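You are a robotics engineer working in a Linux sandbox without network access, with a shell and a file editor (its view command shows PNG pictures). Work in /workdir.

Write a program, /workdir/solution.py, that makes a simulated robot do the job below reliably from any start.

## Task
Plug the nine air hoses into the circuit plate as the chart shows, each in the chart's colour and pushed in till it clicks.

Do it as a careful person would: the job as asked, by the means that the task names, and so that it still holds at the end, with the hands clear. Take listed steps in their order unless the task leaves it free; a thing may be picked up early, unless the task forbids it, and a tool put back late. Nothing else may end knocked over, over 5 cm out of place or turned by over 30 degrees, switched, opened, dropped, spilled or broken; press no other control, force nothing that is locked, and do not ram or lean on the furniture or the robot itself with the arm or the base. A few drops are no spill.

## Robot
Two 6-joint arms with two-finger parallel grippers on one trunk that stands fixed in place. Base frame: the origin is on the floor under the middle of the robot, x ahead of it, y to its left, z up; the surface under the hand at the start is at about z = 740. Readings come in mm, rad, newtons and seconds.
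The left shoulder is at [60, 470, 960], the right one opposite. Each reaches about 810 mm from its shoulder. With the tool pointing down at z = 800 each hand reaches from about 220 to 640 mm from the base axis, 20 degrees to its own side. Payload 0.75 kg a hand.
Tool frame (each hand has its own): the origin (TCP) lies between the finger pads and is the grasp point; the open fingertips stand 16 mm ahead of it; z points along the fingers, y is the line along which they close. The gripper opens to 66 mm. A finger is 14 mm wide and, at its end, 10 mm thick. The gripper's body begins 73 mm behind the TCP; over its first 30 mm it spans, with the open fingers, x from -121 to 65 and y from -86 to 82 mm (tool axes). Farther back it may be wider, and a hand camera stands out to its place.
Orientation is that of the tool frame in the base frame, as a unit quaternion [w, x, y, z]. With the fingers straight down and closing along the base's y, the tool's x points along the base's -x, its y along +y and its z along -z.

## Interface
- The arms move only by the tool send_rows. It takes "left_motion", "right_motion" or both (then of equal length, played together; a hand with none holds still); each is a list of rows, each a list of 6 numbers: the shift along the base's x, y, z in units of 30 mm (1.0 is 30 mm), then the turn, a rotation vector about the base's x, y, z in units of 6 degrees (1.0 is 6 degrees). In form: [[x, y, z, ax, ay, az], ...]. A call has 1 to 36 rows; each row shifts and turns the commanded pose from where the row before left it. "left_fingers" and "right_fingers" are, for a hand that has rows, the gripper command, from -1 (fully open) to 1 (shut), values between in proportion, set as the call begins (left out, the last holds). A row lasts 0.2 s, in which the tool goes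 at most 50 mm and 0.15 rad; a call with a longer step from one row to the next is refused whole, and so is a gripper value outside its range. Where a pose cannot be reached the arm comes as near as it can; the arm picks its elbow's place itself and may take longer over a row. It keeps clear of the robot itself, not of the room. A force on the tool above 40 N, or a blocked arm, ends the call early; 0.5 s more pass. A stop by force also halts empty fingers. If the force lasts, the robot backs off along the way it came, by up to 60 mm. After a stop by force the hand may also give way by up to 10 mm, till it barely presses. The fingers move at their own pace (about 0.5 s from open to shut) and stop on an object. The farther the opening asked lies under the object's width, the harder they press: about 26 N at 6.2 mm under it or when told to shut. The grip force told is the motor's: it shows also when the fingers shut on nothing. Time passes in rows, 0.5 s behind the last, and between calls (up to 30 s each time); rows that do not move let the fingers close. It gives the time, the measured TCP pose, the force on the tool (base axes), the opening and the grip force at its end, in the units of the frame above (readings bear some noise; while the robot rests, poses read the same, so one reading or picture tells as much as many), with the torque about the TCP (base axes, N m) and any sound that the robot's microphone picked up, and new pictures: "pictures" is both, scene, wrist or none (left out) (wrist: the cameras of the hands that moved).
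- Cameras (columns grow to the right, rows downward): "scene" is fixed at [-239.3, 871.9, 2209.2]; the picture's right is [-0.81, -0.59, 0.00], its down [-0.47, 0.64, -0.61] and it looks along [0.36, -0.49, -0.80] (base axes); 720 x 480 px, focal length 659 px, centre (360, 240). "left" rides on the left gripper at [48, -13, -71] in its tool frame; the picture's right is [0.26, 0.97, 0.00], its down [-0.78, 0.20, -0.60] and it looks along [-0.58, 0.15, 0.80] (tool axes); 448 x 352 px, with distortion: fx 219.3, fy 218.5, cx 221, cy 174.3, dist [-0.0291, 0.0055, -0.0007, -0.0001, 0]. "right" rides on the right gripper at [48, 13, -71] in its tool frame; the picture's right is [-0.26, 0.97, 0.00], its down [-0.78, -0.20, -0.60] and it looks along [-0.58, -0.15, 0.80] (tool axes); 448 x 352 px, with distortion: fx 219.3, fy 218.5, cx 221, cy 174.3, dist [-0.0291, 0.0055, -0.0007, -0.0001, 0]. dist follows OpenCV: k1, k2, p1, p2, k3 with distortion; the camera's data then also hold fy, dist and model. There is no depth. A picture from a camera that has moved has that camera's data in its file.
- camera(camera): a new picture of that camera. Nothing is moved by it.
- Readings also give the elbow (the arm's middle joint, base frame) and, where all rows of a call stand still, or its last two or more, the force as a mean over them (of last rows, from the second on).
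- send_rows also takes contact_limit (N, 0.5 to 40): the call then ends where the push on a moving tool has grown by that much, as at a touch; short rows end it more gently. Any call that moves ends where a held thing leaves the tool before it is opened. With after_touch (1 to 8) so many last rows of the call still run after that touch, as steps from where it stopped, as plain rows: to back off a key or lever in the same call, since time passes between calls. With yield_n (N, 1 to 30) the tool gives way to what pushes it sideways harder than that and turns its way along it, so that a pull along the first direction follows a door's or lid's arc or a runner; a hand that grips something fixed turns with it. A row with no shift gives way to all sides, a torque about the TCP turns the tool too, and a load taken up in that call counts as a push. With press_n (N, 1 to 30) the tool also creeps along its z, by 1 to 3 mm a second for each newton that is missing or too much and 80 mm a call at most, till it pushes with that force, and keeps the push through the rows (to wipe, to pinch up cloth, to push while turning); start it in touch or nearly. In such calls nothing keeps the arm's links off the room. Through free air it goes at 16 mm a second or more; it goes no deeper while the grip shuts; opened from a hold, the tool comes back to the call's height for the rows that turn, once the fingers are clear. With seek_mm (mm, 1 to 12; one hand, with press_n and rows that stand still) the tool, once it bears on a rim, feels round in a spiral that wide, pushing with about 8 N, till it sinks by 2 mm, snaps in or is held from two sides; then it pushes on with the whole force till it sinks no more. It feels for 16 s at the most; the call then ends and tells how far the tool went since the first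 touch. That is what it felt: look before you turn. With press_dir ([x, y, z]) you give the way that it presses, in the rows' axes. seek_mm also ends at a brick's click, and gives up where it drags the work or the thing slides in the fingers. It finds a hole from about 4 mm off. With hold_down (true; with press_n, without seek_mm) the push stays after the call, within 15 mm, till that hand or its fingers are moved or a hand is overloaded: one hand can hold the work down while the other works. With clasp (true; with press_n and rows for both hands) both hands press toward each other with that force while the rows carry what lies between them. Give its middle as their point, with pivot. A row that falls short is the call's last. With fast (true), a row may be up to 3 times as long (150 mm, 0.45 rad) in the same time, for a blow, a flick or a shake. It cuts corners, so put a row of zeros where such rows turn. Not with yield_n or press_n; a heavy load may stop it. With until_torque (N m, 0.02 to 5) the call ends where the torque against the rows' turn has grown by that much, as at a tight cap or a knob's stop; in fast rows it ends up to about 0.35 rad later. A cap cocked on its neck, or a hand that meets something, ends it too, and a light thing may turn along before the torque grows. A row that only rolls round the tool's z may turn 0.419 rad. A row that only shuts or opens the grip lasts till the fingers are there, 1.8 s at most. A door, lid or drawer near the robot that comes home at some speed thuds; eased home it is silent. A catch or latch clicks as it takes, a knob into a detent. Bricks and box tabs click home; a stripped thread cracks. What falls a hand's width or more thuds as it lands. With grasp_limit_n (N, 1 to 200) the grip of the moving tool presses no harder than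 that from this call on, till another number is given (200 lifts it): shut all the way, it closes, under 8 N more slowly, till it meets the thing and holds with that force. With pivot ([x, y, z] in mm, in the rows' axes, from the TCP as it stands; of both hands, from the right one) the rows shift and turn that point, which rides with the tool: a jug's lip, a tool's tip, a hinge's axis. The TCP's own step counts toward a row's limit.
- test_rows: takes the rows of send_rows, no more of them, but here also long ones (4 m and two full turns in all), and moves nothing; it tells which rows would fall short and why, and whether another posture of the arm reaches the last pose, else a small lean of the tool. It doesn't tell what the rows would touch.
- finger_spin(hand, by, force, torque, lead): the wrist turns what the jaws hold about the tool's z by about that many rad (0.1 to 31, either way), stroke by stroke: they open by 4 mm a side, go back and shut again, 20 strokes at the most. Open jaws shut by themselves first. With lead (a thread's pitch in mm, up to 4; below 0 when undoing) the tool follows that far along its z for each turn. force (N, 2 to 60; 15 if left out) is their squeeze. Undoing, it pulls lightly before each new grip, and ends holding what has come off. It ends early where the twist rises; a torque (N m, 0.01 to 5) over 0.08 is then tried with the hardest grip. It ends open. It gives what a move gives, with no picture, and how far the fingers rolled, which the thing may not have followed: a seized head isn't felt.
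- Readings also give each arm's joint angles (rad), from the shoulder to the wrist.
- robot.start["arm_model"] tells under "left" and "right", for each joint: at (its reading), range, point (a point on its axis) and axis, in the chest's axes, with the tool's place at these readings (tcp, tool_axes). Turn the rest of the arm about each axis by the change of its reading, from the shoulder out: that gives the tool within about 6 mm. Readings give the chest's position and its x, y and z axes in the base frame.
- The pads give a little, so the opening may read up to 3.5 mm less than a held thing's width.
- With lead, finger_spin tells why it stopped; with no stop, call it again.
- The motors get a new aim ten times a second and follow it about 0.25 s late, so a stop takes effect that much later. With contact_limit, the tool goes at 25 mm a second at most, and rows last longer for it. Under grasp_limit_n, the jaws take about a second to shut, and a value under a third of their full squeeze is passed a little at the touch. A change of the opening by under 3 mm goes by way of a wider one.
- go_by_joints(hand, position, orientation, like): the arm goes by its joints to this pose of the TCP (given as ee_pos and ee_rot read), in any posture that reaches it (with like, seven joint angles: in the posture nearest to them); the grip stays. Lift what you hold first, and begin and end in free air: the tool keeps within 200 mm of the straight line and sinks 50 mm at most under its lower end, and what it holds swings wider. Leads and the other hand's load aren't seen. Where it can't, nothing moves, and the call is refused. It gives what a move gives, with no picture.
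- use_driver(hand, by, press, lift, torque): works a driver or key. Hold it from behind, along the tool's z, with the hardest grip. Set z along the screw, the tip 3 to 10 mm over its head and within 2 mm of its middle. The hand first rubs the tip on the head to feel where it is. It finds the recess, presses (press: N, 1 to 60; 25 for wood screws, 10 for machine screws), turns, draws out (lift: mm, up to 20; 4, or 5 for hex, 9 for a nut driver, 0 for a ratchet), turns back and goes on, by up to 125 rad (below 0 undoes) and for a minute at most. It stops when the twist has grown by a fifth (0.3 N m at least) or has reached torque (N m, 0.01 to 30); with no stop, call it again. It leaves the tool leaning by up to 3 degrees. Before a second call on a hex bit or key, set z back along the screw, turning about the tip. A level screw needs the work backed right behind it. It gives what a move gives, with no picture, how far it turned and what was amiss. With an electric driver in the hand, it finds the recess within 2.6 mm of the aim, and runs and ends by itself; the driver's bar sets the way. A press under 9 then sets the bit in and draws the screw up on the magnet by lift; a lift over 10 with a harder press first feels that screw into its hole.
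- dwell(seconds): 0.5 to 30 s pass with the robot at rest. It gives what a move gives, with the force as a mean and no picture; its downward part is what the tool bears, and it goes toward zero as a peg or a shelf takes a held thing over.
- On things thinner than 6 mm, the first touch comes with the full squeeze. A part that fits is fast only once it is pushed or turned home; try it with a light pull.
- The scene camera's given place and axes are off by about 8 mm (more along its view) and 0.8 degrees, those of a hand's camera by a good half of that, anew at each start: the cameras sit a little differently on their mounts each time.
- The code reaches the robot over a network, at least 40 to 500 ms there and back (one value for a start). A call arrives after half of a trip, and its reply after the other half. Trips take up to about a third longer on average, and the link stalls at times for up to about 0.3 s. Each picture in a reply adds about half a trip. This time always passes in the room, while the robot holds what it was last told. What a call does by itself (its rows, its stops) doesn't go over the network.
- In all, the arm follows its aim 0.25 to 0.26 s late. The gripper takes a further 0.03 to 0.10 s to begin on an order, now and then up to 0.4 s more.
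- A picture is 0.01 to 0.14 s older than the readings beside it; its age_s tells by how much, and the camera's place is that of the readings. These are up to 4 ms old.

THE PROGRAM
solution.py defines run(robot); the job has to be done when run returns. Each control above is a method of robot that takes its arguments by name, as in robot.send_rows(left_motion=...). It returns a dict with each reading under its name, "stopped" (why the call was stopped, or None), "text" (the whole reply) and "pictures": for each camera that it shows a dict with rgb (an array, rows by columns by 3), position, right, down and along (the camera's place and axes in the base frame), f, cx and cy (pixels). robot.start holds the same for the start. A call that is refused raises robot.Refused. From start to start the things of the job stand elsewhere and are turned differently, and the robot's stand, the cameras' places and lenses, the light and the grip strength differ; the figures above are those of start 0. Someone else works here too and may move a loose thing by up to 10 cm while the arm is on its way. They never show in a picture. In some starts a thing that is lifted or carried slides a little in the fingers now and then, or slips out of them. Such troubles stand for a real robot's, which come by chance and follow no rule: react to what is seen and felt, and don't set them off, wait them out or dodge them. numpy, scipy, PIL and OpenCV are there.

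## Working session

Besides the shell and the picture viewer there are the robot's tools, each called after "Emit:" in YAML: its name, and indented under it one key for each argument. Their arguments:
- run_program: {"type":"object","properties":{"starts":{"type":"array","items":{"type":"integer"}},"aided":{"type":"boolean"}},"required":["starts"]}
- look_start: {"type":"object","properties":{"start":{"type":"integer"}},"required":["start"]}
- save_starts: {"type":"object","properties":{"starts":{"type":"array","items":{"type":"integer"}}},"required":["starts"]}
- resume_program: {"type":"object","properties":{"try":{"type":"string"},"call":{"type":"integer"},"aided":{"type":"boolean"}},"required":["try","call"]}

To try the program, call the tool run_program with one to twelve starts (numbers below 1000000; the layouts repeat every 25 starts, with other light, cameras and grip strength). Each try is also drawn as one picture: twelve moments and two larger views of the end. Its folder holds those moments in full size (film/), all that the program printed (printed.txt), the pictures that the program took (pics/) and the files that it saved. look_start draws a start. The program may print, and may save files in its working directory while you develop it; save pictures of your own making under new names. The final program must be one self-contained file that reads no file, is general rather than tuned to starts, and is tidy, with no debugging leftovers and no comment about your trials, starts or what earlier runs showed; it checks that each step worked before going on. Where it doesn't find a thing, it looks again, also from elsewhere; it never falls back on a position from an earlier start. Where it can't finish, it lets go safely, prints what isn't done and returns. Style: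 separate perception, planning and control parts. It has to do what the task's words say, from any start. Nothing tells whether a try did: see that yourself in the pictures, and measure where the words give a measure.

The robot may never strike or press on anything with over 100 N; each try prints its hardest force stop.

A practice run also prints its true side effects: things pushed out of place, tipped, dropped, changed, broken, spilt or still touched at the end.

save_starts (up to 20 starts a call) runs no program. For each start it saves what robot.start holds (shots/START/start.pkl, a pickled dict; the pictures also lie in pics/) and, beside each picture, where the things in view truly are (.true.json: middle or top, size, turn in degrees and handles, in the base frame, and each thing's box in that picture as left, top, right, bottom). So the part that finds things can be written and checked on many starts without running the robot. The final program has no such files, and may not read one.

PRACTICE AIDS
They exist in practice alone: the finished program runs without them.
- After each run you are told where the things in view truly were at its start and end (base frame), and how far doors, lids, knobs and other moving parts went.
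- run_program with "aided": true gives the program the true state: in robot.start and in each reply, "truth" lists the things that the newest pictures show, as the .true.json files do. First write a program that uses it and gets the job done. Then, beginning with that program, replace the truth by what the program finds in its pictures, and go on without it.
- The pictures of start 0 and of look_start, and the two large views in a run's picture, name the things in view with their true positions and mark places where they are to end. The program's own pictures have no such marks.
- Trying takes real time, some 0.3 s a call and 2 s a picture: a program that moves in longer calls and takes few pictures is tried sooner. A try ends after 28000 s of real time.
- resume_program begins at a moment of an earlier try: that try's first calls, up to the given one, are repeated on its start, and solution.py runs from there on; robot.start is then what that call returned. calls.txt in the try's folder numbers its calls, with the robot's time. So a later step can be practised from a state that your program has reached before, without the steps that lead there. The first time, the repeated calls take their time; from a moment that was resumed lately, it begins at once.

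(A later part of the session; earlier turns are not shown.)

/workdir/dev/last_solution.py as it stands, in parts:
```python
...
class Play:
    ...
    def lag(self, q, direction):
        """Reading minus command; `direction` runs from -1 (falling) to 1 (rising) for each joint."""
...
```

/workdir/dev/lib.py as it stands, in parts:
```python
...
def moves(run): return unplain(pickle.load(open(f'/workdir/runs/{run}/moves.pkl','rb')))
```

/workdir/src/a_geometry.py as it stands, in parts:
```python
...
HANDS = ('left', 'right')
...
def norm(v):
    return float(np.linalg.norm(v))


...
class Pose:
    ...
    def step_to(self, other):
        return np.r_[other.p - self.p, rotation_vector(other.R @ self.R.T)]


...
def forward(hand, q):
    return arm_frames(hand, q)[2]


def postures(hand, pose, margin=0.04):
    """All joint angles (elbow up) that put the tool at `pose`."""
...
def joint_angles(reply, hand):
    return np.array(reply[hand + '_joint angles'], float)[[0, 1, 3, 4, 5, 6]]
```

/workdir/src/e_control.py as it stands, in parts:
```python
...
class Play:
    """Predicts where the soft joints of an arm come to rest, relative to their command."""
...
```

```bash
cd /workdir; export OMP_NUM_THREADS=1 OPENBLAS_NUM_THREADS=1; cat > dev/t32.py <<'E'
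exec(open('/workdir/dev/lib.py').read())
np.set_printoptions(precision=1, suppress=True, linewidth=220)
def cj(h,q,pose):
    o=postures(h,pose,-0.1); return min(o,key=lambda x:norm(x-q)) if o else q*np.nan
for run in sys.argv[1:]:
    M=moves(run); print(run)
    for hand in HANDS:
        rows=[];prev=None
        for n,h,cmd,r,k in M:
            if h!=hand: continue
            q=joint_angles(r,h); c=cj(h,q,cmd)
            if prev is not None and not r['stopped'] and not any('reach' in x for x in r) and r[h+'_ee_pos'][2]>840 and abs(q[4])>0.3:
                rows.append(np.r_[q-c,np.sign(q-prev)*(abs(q-prev)>0.01),Play(h).lag(q,np.zeros(6)),Play(h).lag(q,np.ones(6))])
            prev=q
        R=np.array(rows); R=R[np.isfinite(R).all(1)]
        f=lambda j,s: R[R[:,6+j]==s,j]*1000
        up=np.array([np.median(f(j,1)) for j in range(6)]); dn=np.array([np.median(f(j,-1)) for j in range(6)])
        sd=np.array([1.48*np.median(abs(f(j,1)-np.median(f(j,1)))) for j in range(6)])
        print(' ',hand[0],len(R),'sag',(up+dn)/2,'fric',(dn-up)/2,'sd',sd,'model sag',np.median(R[:,12:18],0)*1000,'fr',np.median(R[:,12:18]-R[:,18:24],0)*1000)
E
python3 dev/t32.py $(cd runs; ls -d 019_*)
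```

```text
019_start25
  l 109 sag [-0.6 11.1 10.6  0.   1.1 -3. ] fric [2.8 8.2 8.1 2.7 4.3 3.1] sd [ 2.1  6.4  6.8 10.1  5.5  5.7] model sag [ 0.  18.5  8.2  0.   0.   0. ] fr [ 3.  14.2  8.5  3.   3.   2. ]
  r 132 sag [-0.2 15.6  0.3  1.4  2.9  1.9] fric [ 2.5 10.7  5.1  3.9  3.5  3.7] sd [ 5.1  4.  12.3 14.2  6.9  8.4] model sag [ 0.  17.5  8.3  0.   0.   0. ] fr [ 3.  13.6  8.6  3.   3.   2. ]
019_start26
  l 138 sag [ 0.6 13.3 15.9 -1.4 -0.5 -4. ] fric [ 2.1 12.2  6.5  4.6  5.4  2.9] sd [ 2.7  5.7 13.2 10.5  6.8  6.8] model sag [ 0.  18.4  8.2  0.   0.   0. ] fr [ 3.  14.1  8.5  3.   3.   2. ]
  r 146 sag [ 0.7 17.1  5.6  1.2 -1.3 -2.8] fric [2.4 9.8 9.6 3.7 4.4 2.2] sd [1.9 5.  4.9 7.2 4.5 5.8] model sag [ 0.  16.6  7.3  0.   0.   0. ] fr [ 3.  13.2  8.   3.   3.   2. ]
019_start27
  l 46 sag [ 0.1 13.2  7.9 -1.3  2.2 -0.1] fric [2.1 8.8 8.7 4.4 5.9 3.1] sd [2.3 4.4 4.3 6.9 4.5 3.6] model sag [ 0.  18.9  7.9  0.   0.   0. ] fr [ 3.  14.4  8.3  3.   3.   2. ]
  r 40 sag [-1.2 16.1  4.2  0.4  1.7 -1. ] fric [2.5 7.7 6.8 3.1 3.3 0.6] sd [3.1 4.2 2.9 2.7 2.4 4.6] model sag [ 0.  13.2  7.3  0.   0.   0. ] fr [ 3.  11.3  8.   3.   3.   2. ]
019_start29
  l 117 sag [ 1.8 21.9 -2.3 -2.1  6.2  1.1] fric [ 3.8 11.9  7.6  3.5  3.7  4.5] sd [1.8 5.1 8.  6.9 8.7 5.9] model sag [ 0.  19.5  8.4  0.   0.   0. ] fr [ 3.  14.7  8.6  3.   3.   2. ]
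  r 118 sag [-2.  18.6  5.4 -2.2  0.1 -3. ] fric [3.3 8.9 7.2 5.1 5.9 4.2] sd [3.  4.  5.2 6.3 4.6 5.7] model sag [ 0.  16.5  8.2  0.   0.   0. ] fr [ 3.  13.1  8.5  3.   3.   2. ]
019_start33
  l 105 sag [ 0.1 14.9 12.7 -1.6 -0.9 -3.2] fric [ 2.2 11.6  8.4  2.7  3.9  2. ] sd [2.8 3.6 8.4 3.  3.8 6.4] model sag [ 0.  20.3  8.5  0.   0.   0. ] fr [ 3.  15.1  8.7  3.   3.   2. ]
  r 127 sag [ 2.5 12.2 13.8 -0.9 -2.2  1.3] fric [ 1.1 10.7  9.2  2.7  3.9  1.3] sd [4.4 4.2 5.5 6.  6.3 5.1] model sag [ 0.  18.2  8.2  0.   0.   0. ] fr [ 3.  14.   8.5  3.   3.   2. ]
019_start34
  l 71 sag [ 2.7 13.8 10.9 -4.3 -1.6  1.5] fric [ 3.3  9.2 10.5  4.3  3.5  4. ] sd [1.4 3.6 3.9 4.5 4.8 4. ] model sag [ 0.  19.9  8.6  0.   0.   0. ] fr [ 3.  14.9  8.7  3.   3.   2. ]
  r 63 sag [-0.9 15.5  7.5 -2.4  1.2 -0.9] fric [ 2.6 11.1  6.   3.7  4.2  2.9] sd [2.5 3.  5.4 6.1 3.6 4.8] model sag [ 0.  16.5  8.   0.   0.   0. ] fr [ 3.  13.1  8.4  3.   3.   2. ]
019_start43
  l 143 sag [-0.3 14.7  3.4 -2.3  4.7  1.6] fric [ 2.5 10.   8.   3.2  1.1  5.4] sd [ 3.7 18.  15.5 15.3 10.2 10. ] model sag [ 0.  19.8  8.5  0.   0.   0. ] fr [ 3.  14.9  8.7  3.   3.   2. ]
  r 138 sag [-0.2  7.6  2.8 -2.   8.9  2.3] fric [ 3.1 15.2  3.2  2.6  0.4  3.4] sd [11.1 18.4 12.6 16.8 17.4 10.1] model sag [ 0.  18.4  8.5  0.   0.   0. ] fr [ 3.  14.1  8.7  3.   3.   2. ]
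019_start48
  l 135 sag [ 1.8 17.6  8.1  0.3  1.9  0.1] fric [ 3.7 13.8  9.   3.6  5.2  0.8] sd [2.3 4.2 9.8 8.9 4.4 4.9] model sag [ 0.  19.3  7.9  0.   0.   0. ] fr [ 3.  14.6  8.3  3.   3.   2. ]
  r 98 sag [ 1.1 13.   3.  -0.8  4.4  1.7] fric [1.8 8.9 7.7 4.1 2.7 4.4] sd [ 1.6  4.4  7.3  6.7  4.5 10.3] model sag [ 0.  17.3  8.2  0.   0.   0. ] fr [ 3.  13.5  8.5  3.   3.   2. ]
```

```bash
cd /workdir; sed -n 1160,1245p runs/019_start43/log.txt | cut -c1-230
```

```text
   # >> bring_first left ('P3', 'R1')
674 send_rows t=1138.3 left n=21 p=[370.5, -110.4, 904.6] F=[-3.2, 9.7, 0.5] w=12.5 right n=21 p=[452.0, -242.4, 934.8] F=[-5.1, -2.2, 1.2] w=12.4   
675 send_rows t=1140.1 left n=6 p=[368.6, -99.6, 840.2] F=[0.6, -1.2, 2.6] w=12.5 right n=6 p=[447.6, -243.2, 876.1] F=[1.0, 0.4, 2.2] w=12.4   
   # >> plug_in
676 send_rows t=1141.5 left n=4 p=[371.0, -108.2, 834.7] F=[-2.0, 4.7, 2.4] w=12.5   
677 camera {'camera': 'left'}
   # held [ 0.9 -0.8 13.6] ax[0.81 0.03 0.59] q0.98 ang 53.8 port True [ 0.1   1.11 -0.76]
678 send_rows t=1143.3 left n=4 p=[370.5, -103.7, 817.0] F=[0.9, -1.9, 2.0] w=12.5   
679 send_rows t=1144.5 left n=3 p=[374.3, -107.5, 817.7] F=[-3.7, 8.7, 2.9] w=12.5   
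   # above [-2.16  0.99  0.21] for [0. 0. 0.]
680 send_rows t=1145.9 left n=4 p=[374.2, -106.5, 817.6] F=[0.5, 0.9, 7.4] w=12.5   
   # landing [-4.07  2.61 -0.7 ]
681 send_rows t=1146.9 left n=2 p=[370.0, -102.7, 809.9] F=[-0.9, 0.7, 8.2] w=12.5   
   # push 5 [-7.28  9.91 -8.85]
682 send_rows t=1149.0 left n=6 p=[366.3, -91.0, 817.6] F=[3.6, -8.4, -4.9] w=12.5   
683 send_rows t=1150.2 left n=3 p=[363.7, -82.6, 831.7] F=[4.3, -10.3, -4.0] w=12.5   
684 send_rows t=1152.0 left n=6 p=[365.9, -112.5, 826.4] F=[-2.0, 5.4, 2.1] w=12.5   
685 send_rows t=1153.2 left n=3 p=[378.8, -105.1, 823.2] F=[-2.6, 9.8, 2.6] w=12.5   
   # above [0.73 5.89 5.81] for [0. 0. 0.]
686 send_rows t=1154.6 left n=4 p=[375.7, -101.0, 812.8] F=[-2.4, 5.6, 2.4] w=12.5   
   # landing [-5.03  9.93 -4.85]
687 send_rows t=1155.8 left n=3 p=[372.7, -99.4, 808.8] F=[-0.1, 2.0, 8.0] w=12.5   
   # push 5 [-3.46 14.08 -9.04]
688 send_rows t=1157.8 left n=7 p=[368.0, -89.3, 816.7] F=[2.2, -7.4, -5.6] w=12.5   
689 send_rows t=1159.0 left n=3 p=[363.4, -82.1, 827.4] F=[3.1, -9.1, -4.0] w=12.5   
690 send_rows t=1160.9 left n=6 p=[364.0, -106.2, 818.1] F=[-0.1, -0.8, 2.3] w=12.5   
691 send_rows t=1162.3 left n=4 p=[377.7, -105.9, 823.1] F=[-2.6, 9.2, 2.0] w=12.5   
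   # above [0.01 4.69 5.64] for [0. 0. 0.]
692 send_rows t=1163.7 left n=4 p=[376.2, -104.0, 817.3] F=[-0.9, 6.1, 6.7] w=12.5   
   # landing [-3.08  7.04 -0.36]
693 send_rows t=1164.9 left n=3 p=[373.8, -100.2, 808.9] F=[-0.1, 2.5, 7.5] w=12.5   
   # push 5 [-2.66 13.15 -9.14]
694 send_rows t=1166.7 left n=6 p=[368.4, -91.0, 816.3] F=[1.9, -5.3, -4.1] w=12.5   
695 send_rows t=1167.9 left n=3 p=[365.0, -82.3, 825.9] F=[1.5, -3.9, -4.4] w=12.5   
696 send_rows t=1169.5 left n=5 p=[368.5, -102.6, 821.9] F=[0.0, -2.3, 3.3] w=12.5   
697 camera {'camera': 'left'}
   # held [ 0.6 -1.  13.9] ax[0.81 0.02 0.59] q0.94 ang 53.8 port True [ 0.14  0.9  -0.91]
698 send_rows t=1171.3 left n=4 p=[374.2, -108.8, 825.1] F=[-3.7, 9.0, 3.2] w=12.5   
699 send_rows t=1172.3 left n=2 p=[374.9, -108.5, 822.5] F=[-2.5, 9.5, 2.5] w=12.5   
   # above [-0.41  0.83  5.85] for [0. 0. 0.]
700 send_rows t=1174.0 left n=4 p=[373.5, -109.0, 816.7] F=[-2.3, 6.0, 8.5] w=12.5   
   # landing [-2.07  0.18 -0.37]
701 send_rows t=1175.2 left n=3 p=[372.7, -108.6, 816.7] F=[2.6, -2.3, 7.7] w=12.5   
   # push 5 [-2.62  2.58 -0.65]
702 send_rows t=1177.3 left n=8 p=[372.3, -108.3, 816.8] F=[1.1, -3.4, 12.5] w=12.5   
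   # push 8 [-2.93  4.22 -0.72]
703 send_rows t=1179.6 left n=8 p=[367.8, -99.4, 824.8] F=[1.6, -4.3, -6.2] w=12.5   
704 send_rows t=1181.2 left n=5 p=[371.5, -108.0, 823.6] F=[0.0, -1.3, 2.8] w=12.5   
705 send_rows t=1182.2 left n=2 p=[376.7, -106.1, 821.8] F=[-2.7, 8.0, 2.8] w=12.5   
   # above [-0.16  3.79  4.86] for [ 0.5 -0.   0. ]
706 send_rows t=1183.6 left n=4 p=[375.5, -105.1, 817.1] F=[1.6, -0.1, 8.1] w=12.5   
   # landing [-2.66  4.59 -0.29]
707 send_rows t=1184.7 left n=2 p=[374.4, -104.6, 817.1] F=[0.8, -0.9, 9.0] w=12.5   
   # push 5 [-1.5   6.82 -0.47]
708 send_rows t=1186.9 left n=8 p=[373.0, -100.7, 808.5] F=[-1.0, 2.9, 10.6] w=12.5   
   # push 8 [-2.99 12.38 -9.27]
709 send_rows t=1188.9 left n=7 p=[368.4, -93.5, 816.5] F=[1.3, -3.5, -5.8] w=12.5   
710 send_rows t=1190.1 left n=3 p=[364.0, -88.0, 828.4] F=[0.7, -1.3, -4.5] w=12.5   
711 send_rows t=1191.9 left n=6 p=[368.2, -108.9, 822.1] F=[-0.5, -1.3, 1.4] w=12.5   
712 send_rows t=1193.1 left n=3 p=[377.0, -107.0, 822.2] F=[-3.1, 9.8, 2.4] w=12.5   
   # above [0.15 3.08 4.94] for [ 0.5 -0.   0. ]
713 send_rows t=1194.5 left n=4 p=[376.3, -106.8, 816.5] F=[-1.4, 8.2, 7.6] w=12.5   
   # landing [-1.01  3.48 -1.  ]
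714 send_rows t=1195.8 left n=3 p=[376.0, -107.4, 816.7] F=[0.7, -0.2, 9.0] w=12.5   
   # push 5 [ 0.37  4.01 -1.03]
715 send_rows t=1198.0 left n=8 p=[375.4, -108.2, 816.7] F=[1.4, -5.7, 12.4] w=12.5   
   # push 8 [ 0.12  4.3  -1.06]
716 send_rows t=1200.2 left n=8 p=[371.9, -100.0, 822.5] F=[0.1, -0.5, -4.8] w=12.5   
717 send_rows t=1201.4 left n=3 p=[367.7, -95.5, 834.7] F=[0.9, -2.4, -5.1] w=12.5   
718 send_rows t=1203.0 left n=5 p=[370.1, -106.3, 827.1] F=[0.2, -1.5, 2.4] w=12.5   
719 camera {'camera': 'left'}
   # held [ 0.6 -0.8 13.2] ax[0.87 0.01 0.49] q0.96 ang 60.5 port True [-0.05  1.17 -0.96]
720 send_rows t=1204.8 left n=3 p=[371.1, -108.8, 822.3] F=[0.5, -1.3, 2.1] w=12.5   
721 send_rows t=1205.8 left n=2 p=[373.8, -108.7, 815.9] F=[-1.0, 3.6, 2.8] w=12.5   
   # above [-0.56 -1.26  2.45] for [ 0.5 -0.   0. ]
722 send_rows t=1207.2 left n=4 p=[374.5, -107.2, 808.8] F=[2.7, -5.7, 8.4] w=12.5   
   # landing [-1.11  0.6  -5.14]
723 send_rows t=1208.5 left n=3 p=[374.0, -108.0, 808.6] F=[2.1, -3.8, 10.0] w=12.5   
   # push 5 [-1.03  1.37 -5.65]
724 send_rows t=1210.7 left n=8 p=[372.6, -107.8, 805.1] F=[1.1, 1.0, 11.7] w=12.5   {'heard': 'snap'}
   # push 8 [-2.27  2.83 -9.43]
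   # SEATED P3 left 6 [-1.11  0.6  -5.14] [-3.26  1.6  -9.43]
725 send_rows t=1212.3 left n=5 p=[371.1, -106.9, 806.3] F=[7.0, -14.1, -4.5] w=12.6   
   # >> let_go left
726 send_rows t=1214.6 left n=3 p=[371.0, -108.0, 806.6] F=[1.0, -3.8, -0.3] w=25.4 {'left_fingers': 0.21212121212121215}  
727 send_rows t=1216.5 left n=6 p=[325.9, -85.2, 850.4] F=[2.6, -10.2, -5.2] w=25.4   
```

```bash
cd /workdir; export OMP_NUM_THREADS=1 OPENBLAS_NUM_THREADS=1; cat > dev/t33.py <<'E'
exec(open('/workdir/dev/lib.py').read())
import matplotlib; matplotlib.use('Agg'); import matplotlib.pyplot as plt
runs=sys.argv[1:]
fig,ax=plt.subplots(len(runs)*2,2,figsize=(18,4.2*len(runs)))
for i,run in enumerate(runs):
    M=moves(run)
    for j,hand in enumerate(HANDS):
        rows=[];prev=None;cuts=[]
        for n,h,cmd,r,k in M:
            if h!=hand: continue
            q=joint_angles(r,h)
            if r['stopped'] or any('reach' in x for x in r): cuts.append(n)
            elif prev is not None and r[h+'_ee_pos'][2]>850 and norm(q-prev)>0.1:
                d=np.clip((q-prev)/0.01,-1,1)
                rows.append(np.r_[n,cmd.step_to(forward(h,q-Play(h).lag(q,d)))*[1,1,1,1000,1000,1000]])
            prev=q
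        R=np.array(rows)
        ax[2*i,j].plot(R[:,0],R[:,1:4],'.-'); ax[2*i+1,j].plot(R[:,0],R[:,4:],'.-'); ax[2*i,j].set_title(run+hand); ax[2*i,j].set_ylim(-25,25); ax[2*i+1,j].set_ylim(-60,60)
        for c in cuts: ax[2*i,j].axvline(c,c='k',lw=.5)
plt.tight_layout(); plt.savefig('/tmp/a.png',dpi=70)
E
python3 dev/t33.py 019_start43 019_start25 019_start29 019_start48
```

```text
Traceback (most recent call last):
  File "/workdir/dev/t33.py", line 2, in <module>
    import matplotlib; matplotlib.use('Agg'); import matplotlib.pyplot as plt
    ^^^^^^^^^^^^^^^^^
ModuleNotFoundError: No module named 'matplotlib'
```

```bash
cd /workdir; export OMP_NUM_THREADS=1 OPENBLAS_NUM_THREADS=1; cat > dev/t33.py <<'E'
exec(open('/workdir/dev/lib.py').read())
runs=sys.argv[1:]
W,H=800,150
im=np.full((H*2*len(runs),W*2,3),255,np.uint8)
cols=[(0,0,255),(0,160,0),(255,0,0)]
for i,run in enumerate(runs):
    M=moves(run); N=M[-1][0]
    for j,hand in enumerate(HANDS):
        rows=[];prev=None;cuts=[]
        for n,h,cmd,r,k in M:
            if h!=hand: continue
            q=joint_angles(r,h)
            if r['stopped'] or any('reach' in x for x in r): cuts.append(n)
            elif prev is not None and r[h+'_ee_pos'][2]>850 and norm(q-prev)>0.1:
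                d=np.clip((q-prev)/0.01,-1,1)
                rows.append(np.r_[n,cmd.step_to(forward(h,q-Play(h).lag(q,d)))*[1,1,1,1000,1000,1000]])
            prev=q
        R=np.array(rows)
        for k,(sl,lim) in enumerate(((1,25),(4,60))):
            x0,y0=j*W,(2*i+k)*H
            cv2.rectangle(im,(x0,y0),(x0+W-1,y0+H-1),(0,0,0)); cv2.line(im,(x0,y0+H//2),(x0+W,y0+H//2),(200,200,200))
            cv2.putText(im,f'{run} {hand} +-{lim} N{N}',(x0+5,y0+14),0,.45,(0,0,0))
            for c in cuts: cv2.line(im,(x0+c*W//N,y0),(x0+c*W//N,y0+H),(120,120,120))
            for a in range(3):
                cv2.polylines(im,[np.c_[x0+R[:,0]*W/N,y0+H/2-np.clip(R[:,sl+a]/lim,-1,1)*H/2].astype(np.int32)],False,cols[a],1,cv2.LINE_AA)
cv2.imwrite('/tmp/a.png',im)
E
python3 dev/t33.py 019_start43 019_start25 019_start29 019_start48
```

```text
(no output)
```

View /tmp/a.png

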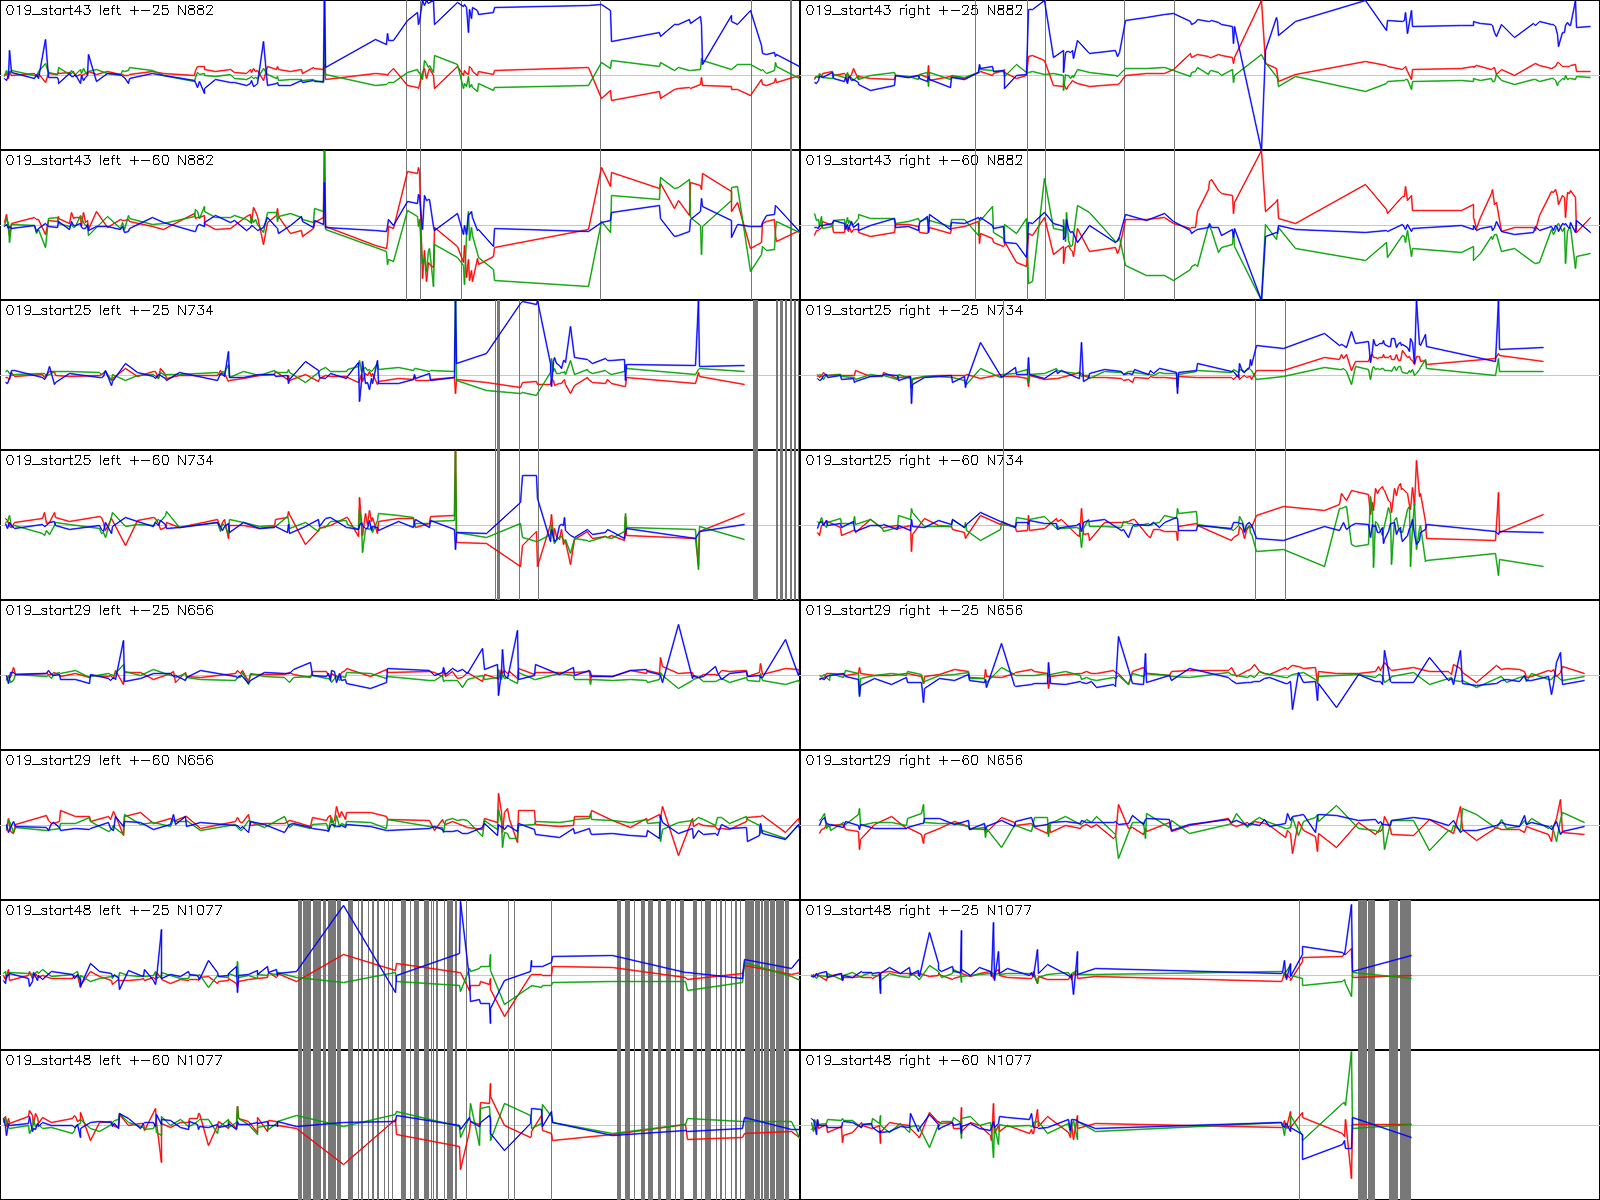

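```bash
cd /workdir; export OMP_NUM_THREADS=1 OPENBLAS_NUM_THREADS=1; cat > dev/t34.py <<'E'
exec(open('/workdir/dev/lib.py').read())
for run in sys.argv[1:]:
    M=moves(run); L={int(l.split()[0]):l for l in open(f'runs/{run}/log.txt') if l[0].isdigit()}
    prev={}
    for n,h,cmd,r,k in M:
        q=joint_angles(r,h)
        why=[v for x,v in r.items() if 'reach' in x]
        if why and 'body' not in why[0]:
            o=postures(h,cmd,-0.2)
            print(run[4:],n,h,'from',prev[h],'at',q,'to',min(o,key=lambda x:norm(x-q)) if o else None,why[0][:100],L[n].split()[4])
        prev[h]=q
E
python3 dev/t34.py $(cd runs; ls -d 019_* 018_*)
```

```text
start25 187 right from [0.15 0.18 1.96 0.06 1.33 0.09] at [0.24 0.3  2.16 2.1  0.01 0.82] to [ 0.25  0.32  2.2   2.32 -0.23  1.09] row 28 (row 28: the arm can't take that pose from this posture; short by 11.0 mm and 0.105 rad) n=33
start25 418 right from [ 0.92  0.35  1.63  1.02  0.51 -1.35] at [ 0.71 -0.09  2.26  0.6   0.03 -0.65] to [ 0.61 -0.01  2.54  0.13 -0.37 -0.13] row 14 (row 14: the arm can't take that pose from this posture; short by 17.0 mm and 0.052 rad) n=20
start25 445 right from [ 0.68  0.17  2.75  0.21 -0.81 -0.13] at [ 0.61 -0.04  2.46  0.36 -0.02 -0.26] to [ 0.5  -0.31  1.97 -0.05  1.25  0.19] row 6 (row 6: the arm can't take that pose from this posture; short by 13.0 mm and 0.07 rad) n=13
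start25 494 left from [ 0.58 -0.26  1.27  0.    1.79  0.63] at [0.98 0.47 0.28 0.01 2.11 0.01] to [ 0.99  0.29  0.68 -0.02  1.9  -0.04] row 12 (row 12: the arm is stretched; short by 4.0 mm and 0.017 rad) n=12
start26 520 left from [ 0.27  0.69  1.48 -0.12  0.52 -2.94] at [ 0.25  0.7   1.67 -1.43  0.04 -1.69] to [ 0.24  0.7   1.72 -2.79 -0.09 -0.35] row 14 (row 14: the arm can't take that pose from this posture; short by 9.0 mm and 0.035 rad) n=18
start26 625 left from [ 1.46  0.82  1.18 -0.94  1.13  1.86] at [ 1.19  0.41  1.7   0.88  0.02 -0.5 ] to [ 1.29  0.53  1.71  1.94 -0.36 -1.6 ] row 20 (row 20: the arm can't take that pose from this posture; short by 15.0 mm and 0.07 rad) n=25
start43 251 right from [ 0.5   0.47  1.93 -0.64 -0.24  0.58] at [ 0.48  0.39  1.9  -0.5  -0.02  0.48] to [ 0.34 -0.06  1.72  0.04  1.21  0.12] row 3 (row 3: the arm can't take that pose from this posture; short by 15.0 mm and 0.07 rad) n=11
start43 271 right from [ 0.29  0.43  0.56  0.08  1.86 -2.73] at [ 0.37  0.55  0.28  0.16  2.   -2.19] to [ 0.68  0.31  0.82  0.19  1.71 -0.44] row 6 (row 6: the arm is stretched; short by 11.0 mm and 0.105 rad) n=20
start43 358 right from [ 0.74  0.55  1.27  0.94  0.7  -1.2 ] at [ 0.62  0.3   1.91 -0.48  0.05  0.48] to [ 0.54  0.21  2.17  0.09 -0.31 -0.02] row 10 (row 10: the arm can't take that pose from this posture; short by 9.0 mm and 0.035 rad) n=14
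start43 413 right from [ 0.58  0.32  2.4   0.2  -0.7  -0.12] at [ 0.5   0.17  2.15  0.43 -0.02 -0.32] to [ 0.34 -0.04  1.69  0.02  1.22  0.14] row 5 (row 5: the arm can't take that pose from this posture; short by 7.0 mm and 0.035 rad) n=12
start43 448 left from [ 0.51  0.89  0.91  0.01  1.32 -2.56] at [ 0.53  0.78  0.24  0.05  1.88 -2.54] to [ 0.54  0.48  0.48  0.04  1.78 -2.53] row 12 (row 12: the arm is stretched; short by 24.0 mm and 0.017 rad) n=16
start43 464 left from [ 0.61  0.36  1.87 -1.16 -0.96  0.83] at [ 0.53  0.18  1.79 -1.27 -0.04  1.1 ] to [ 0.36 -0.05  1.71  0.03  1.21  0.02] row 10 (row 10: the arm can't take that pose from this posture; short by 19.0 mm and 0.087 rad) n=21
start43 509 left from [ 0.83  0.45  1.97  0.12 -0.3  -0.13] at [ 0.82  0.24  1.92  0.21 -0.01 -0.2 ] to [ 0.92  0.76  0.7  -0.04  1.37  0.2 ] row 5 (row 5: the arm can't take that pose from this posture; short by 8.0 mm and 0.017 rad) n=18
start43 662 left from [ 0.46  0.81  1.2  -0.42  0.68 -2.38] at [ 0.4   0.75  0.22 -0.09  1.85 -2.68] to [ 0.38  0.35  0.57  0.03  1.86 -2.77] row 14 (row 14: the arm is stretched; short by 12.0 mm and 0.017 rad) n=20
start43 828 left from [ 0.24  0.46  0.36  0.06  1.93 -2.89] at [ 0.62  0.48  0.27 -0.08  2.06 -0.83] to [ 0.77  0.32  0.63 -0.05  1.88  0.08] row 18 (row 18: the arm is stretched; short by 10.0 mm and 0.105 rad) n=25
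start43 872 left from [ 0.55  0.56  1.66  1.11  0.98 -1.99] at [ 0.91  0.3   2.06 -0.88  0.03  0.74] to [ 0.85  0.39  2.07 -0.5  -0.26  0.41] row 16 (row 16: the arm can't take that pose from this posture; short by 9.0 mm and 0.105 rad) n=18
start43 873 left from [ 0.91  0.3   2.06 -0.88  0.03  0.74] at [ 0.91  0.34  2.05 -0.89  0.    0.76] to [ 0.85  0.47  2.08 -0.27 -0.35  0.19] row 2 (row 2: the arm can't take that pose from this posture; short by 8.0 mm and 0.035 rad) n=6
start48 743 left from [ 1.    0.18  0.99 -0.04  1.67  0.05] at [ 1.06 -0.09  2.25 -1.64  0.02  1.54] to [ 0.93 -0.05  2.19 -1.87 -0.26  1.67] row 28 (row 28: the arm can't take that pose from this posture; short by 3.0 mm and 0.07 rad) n=30
```

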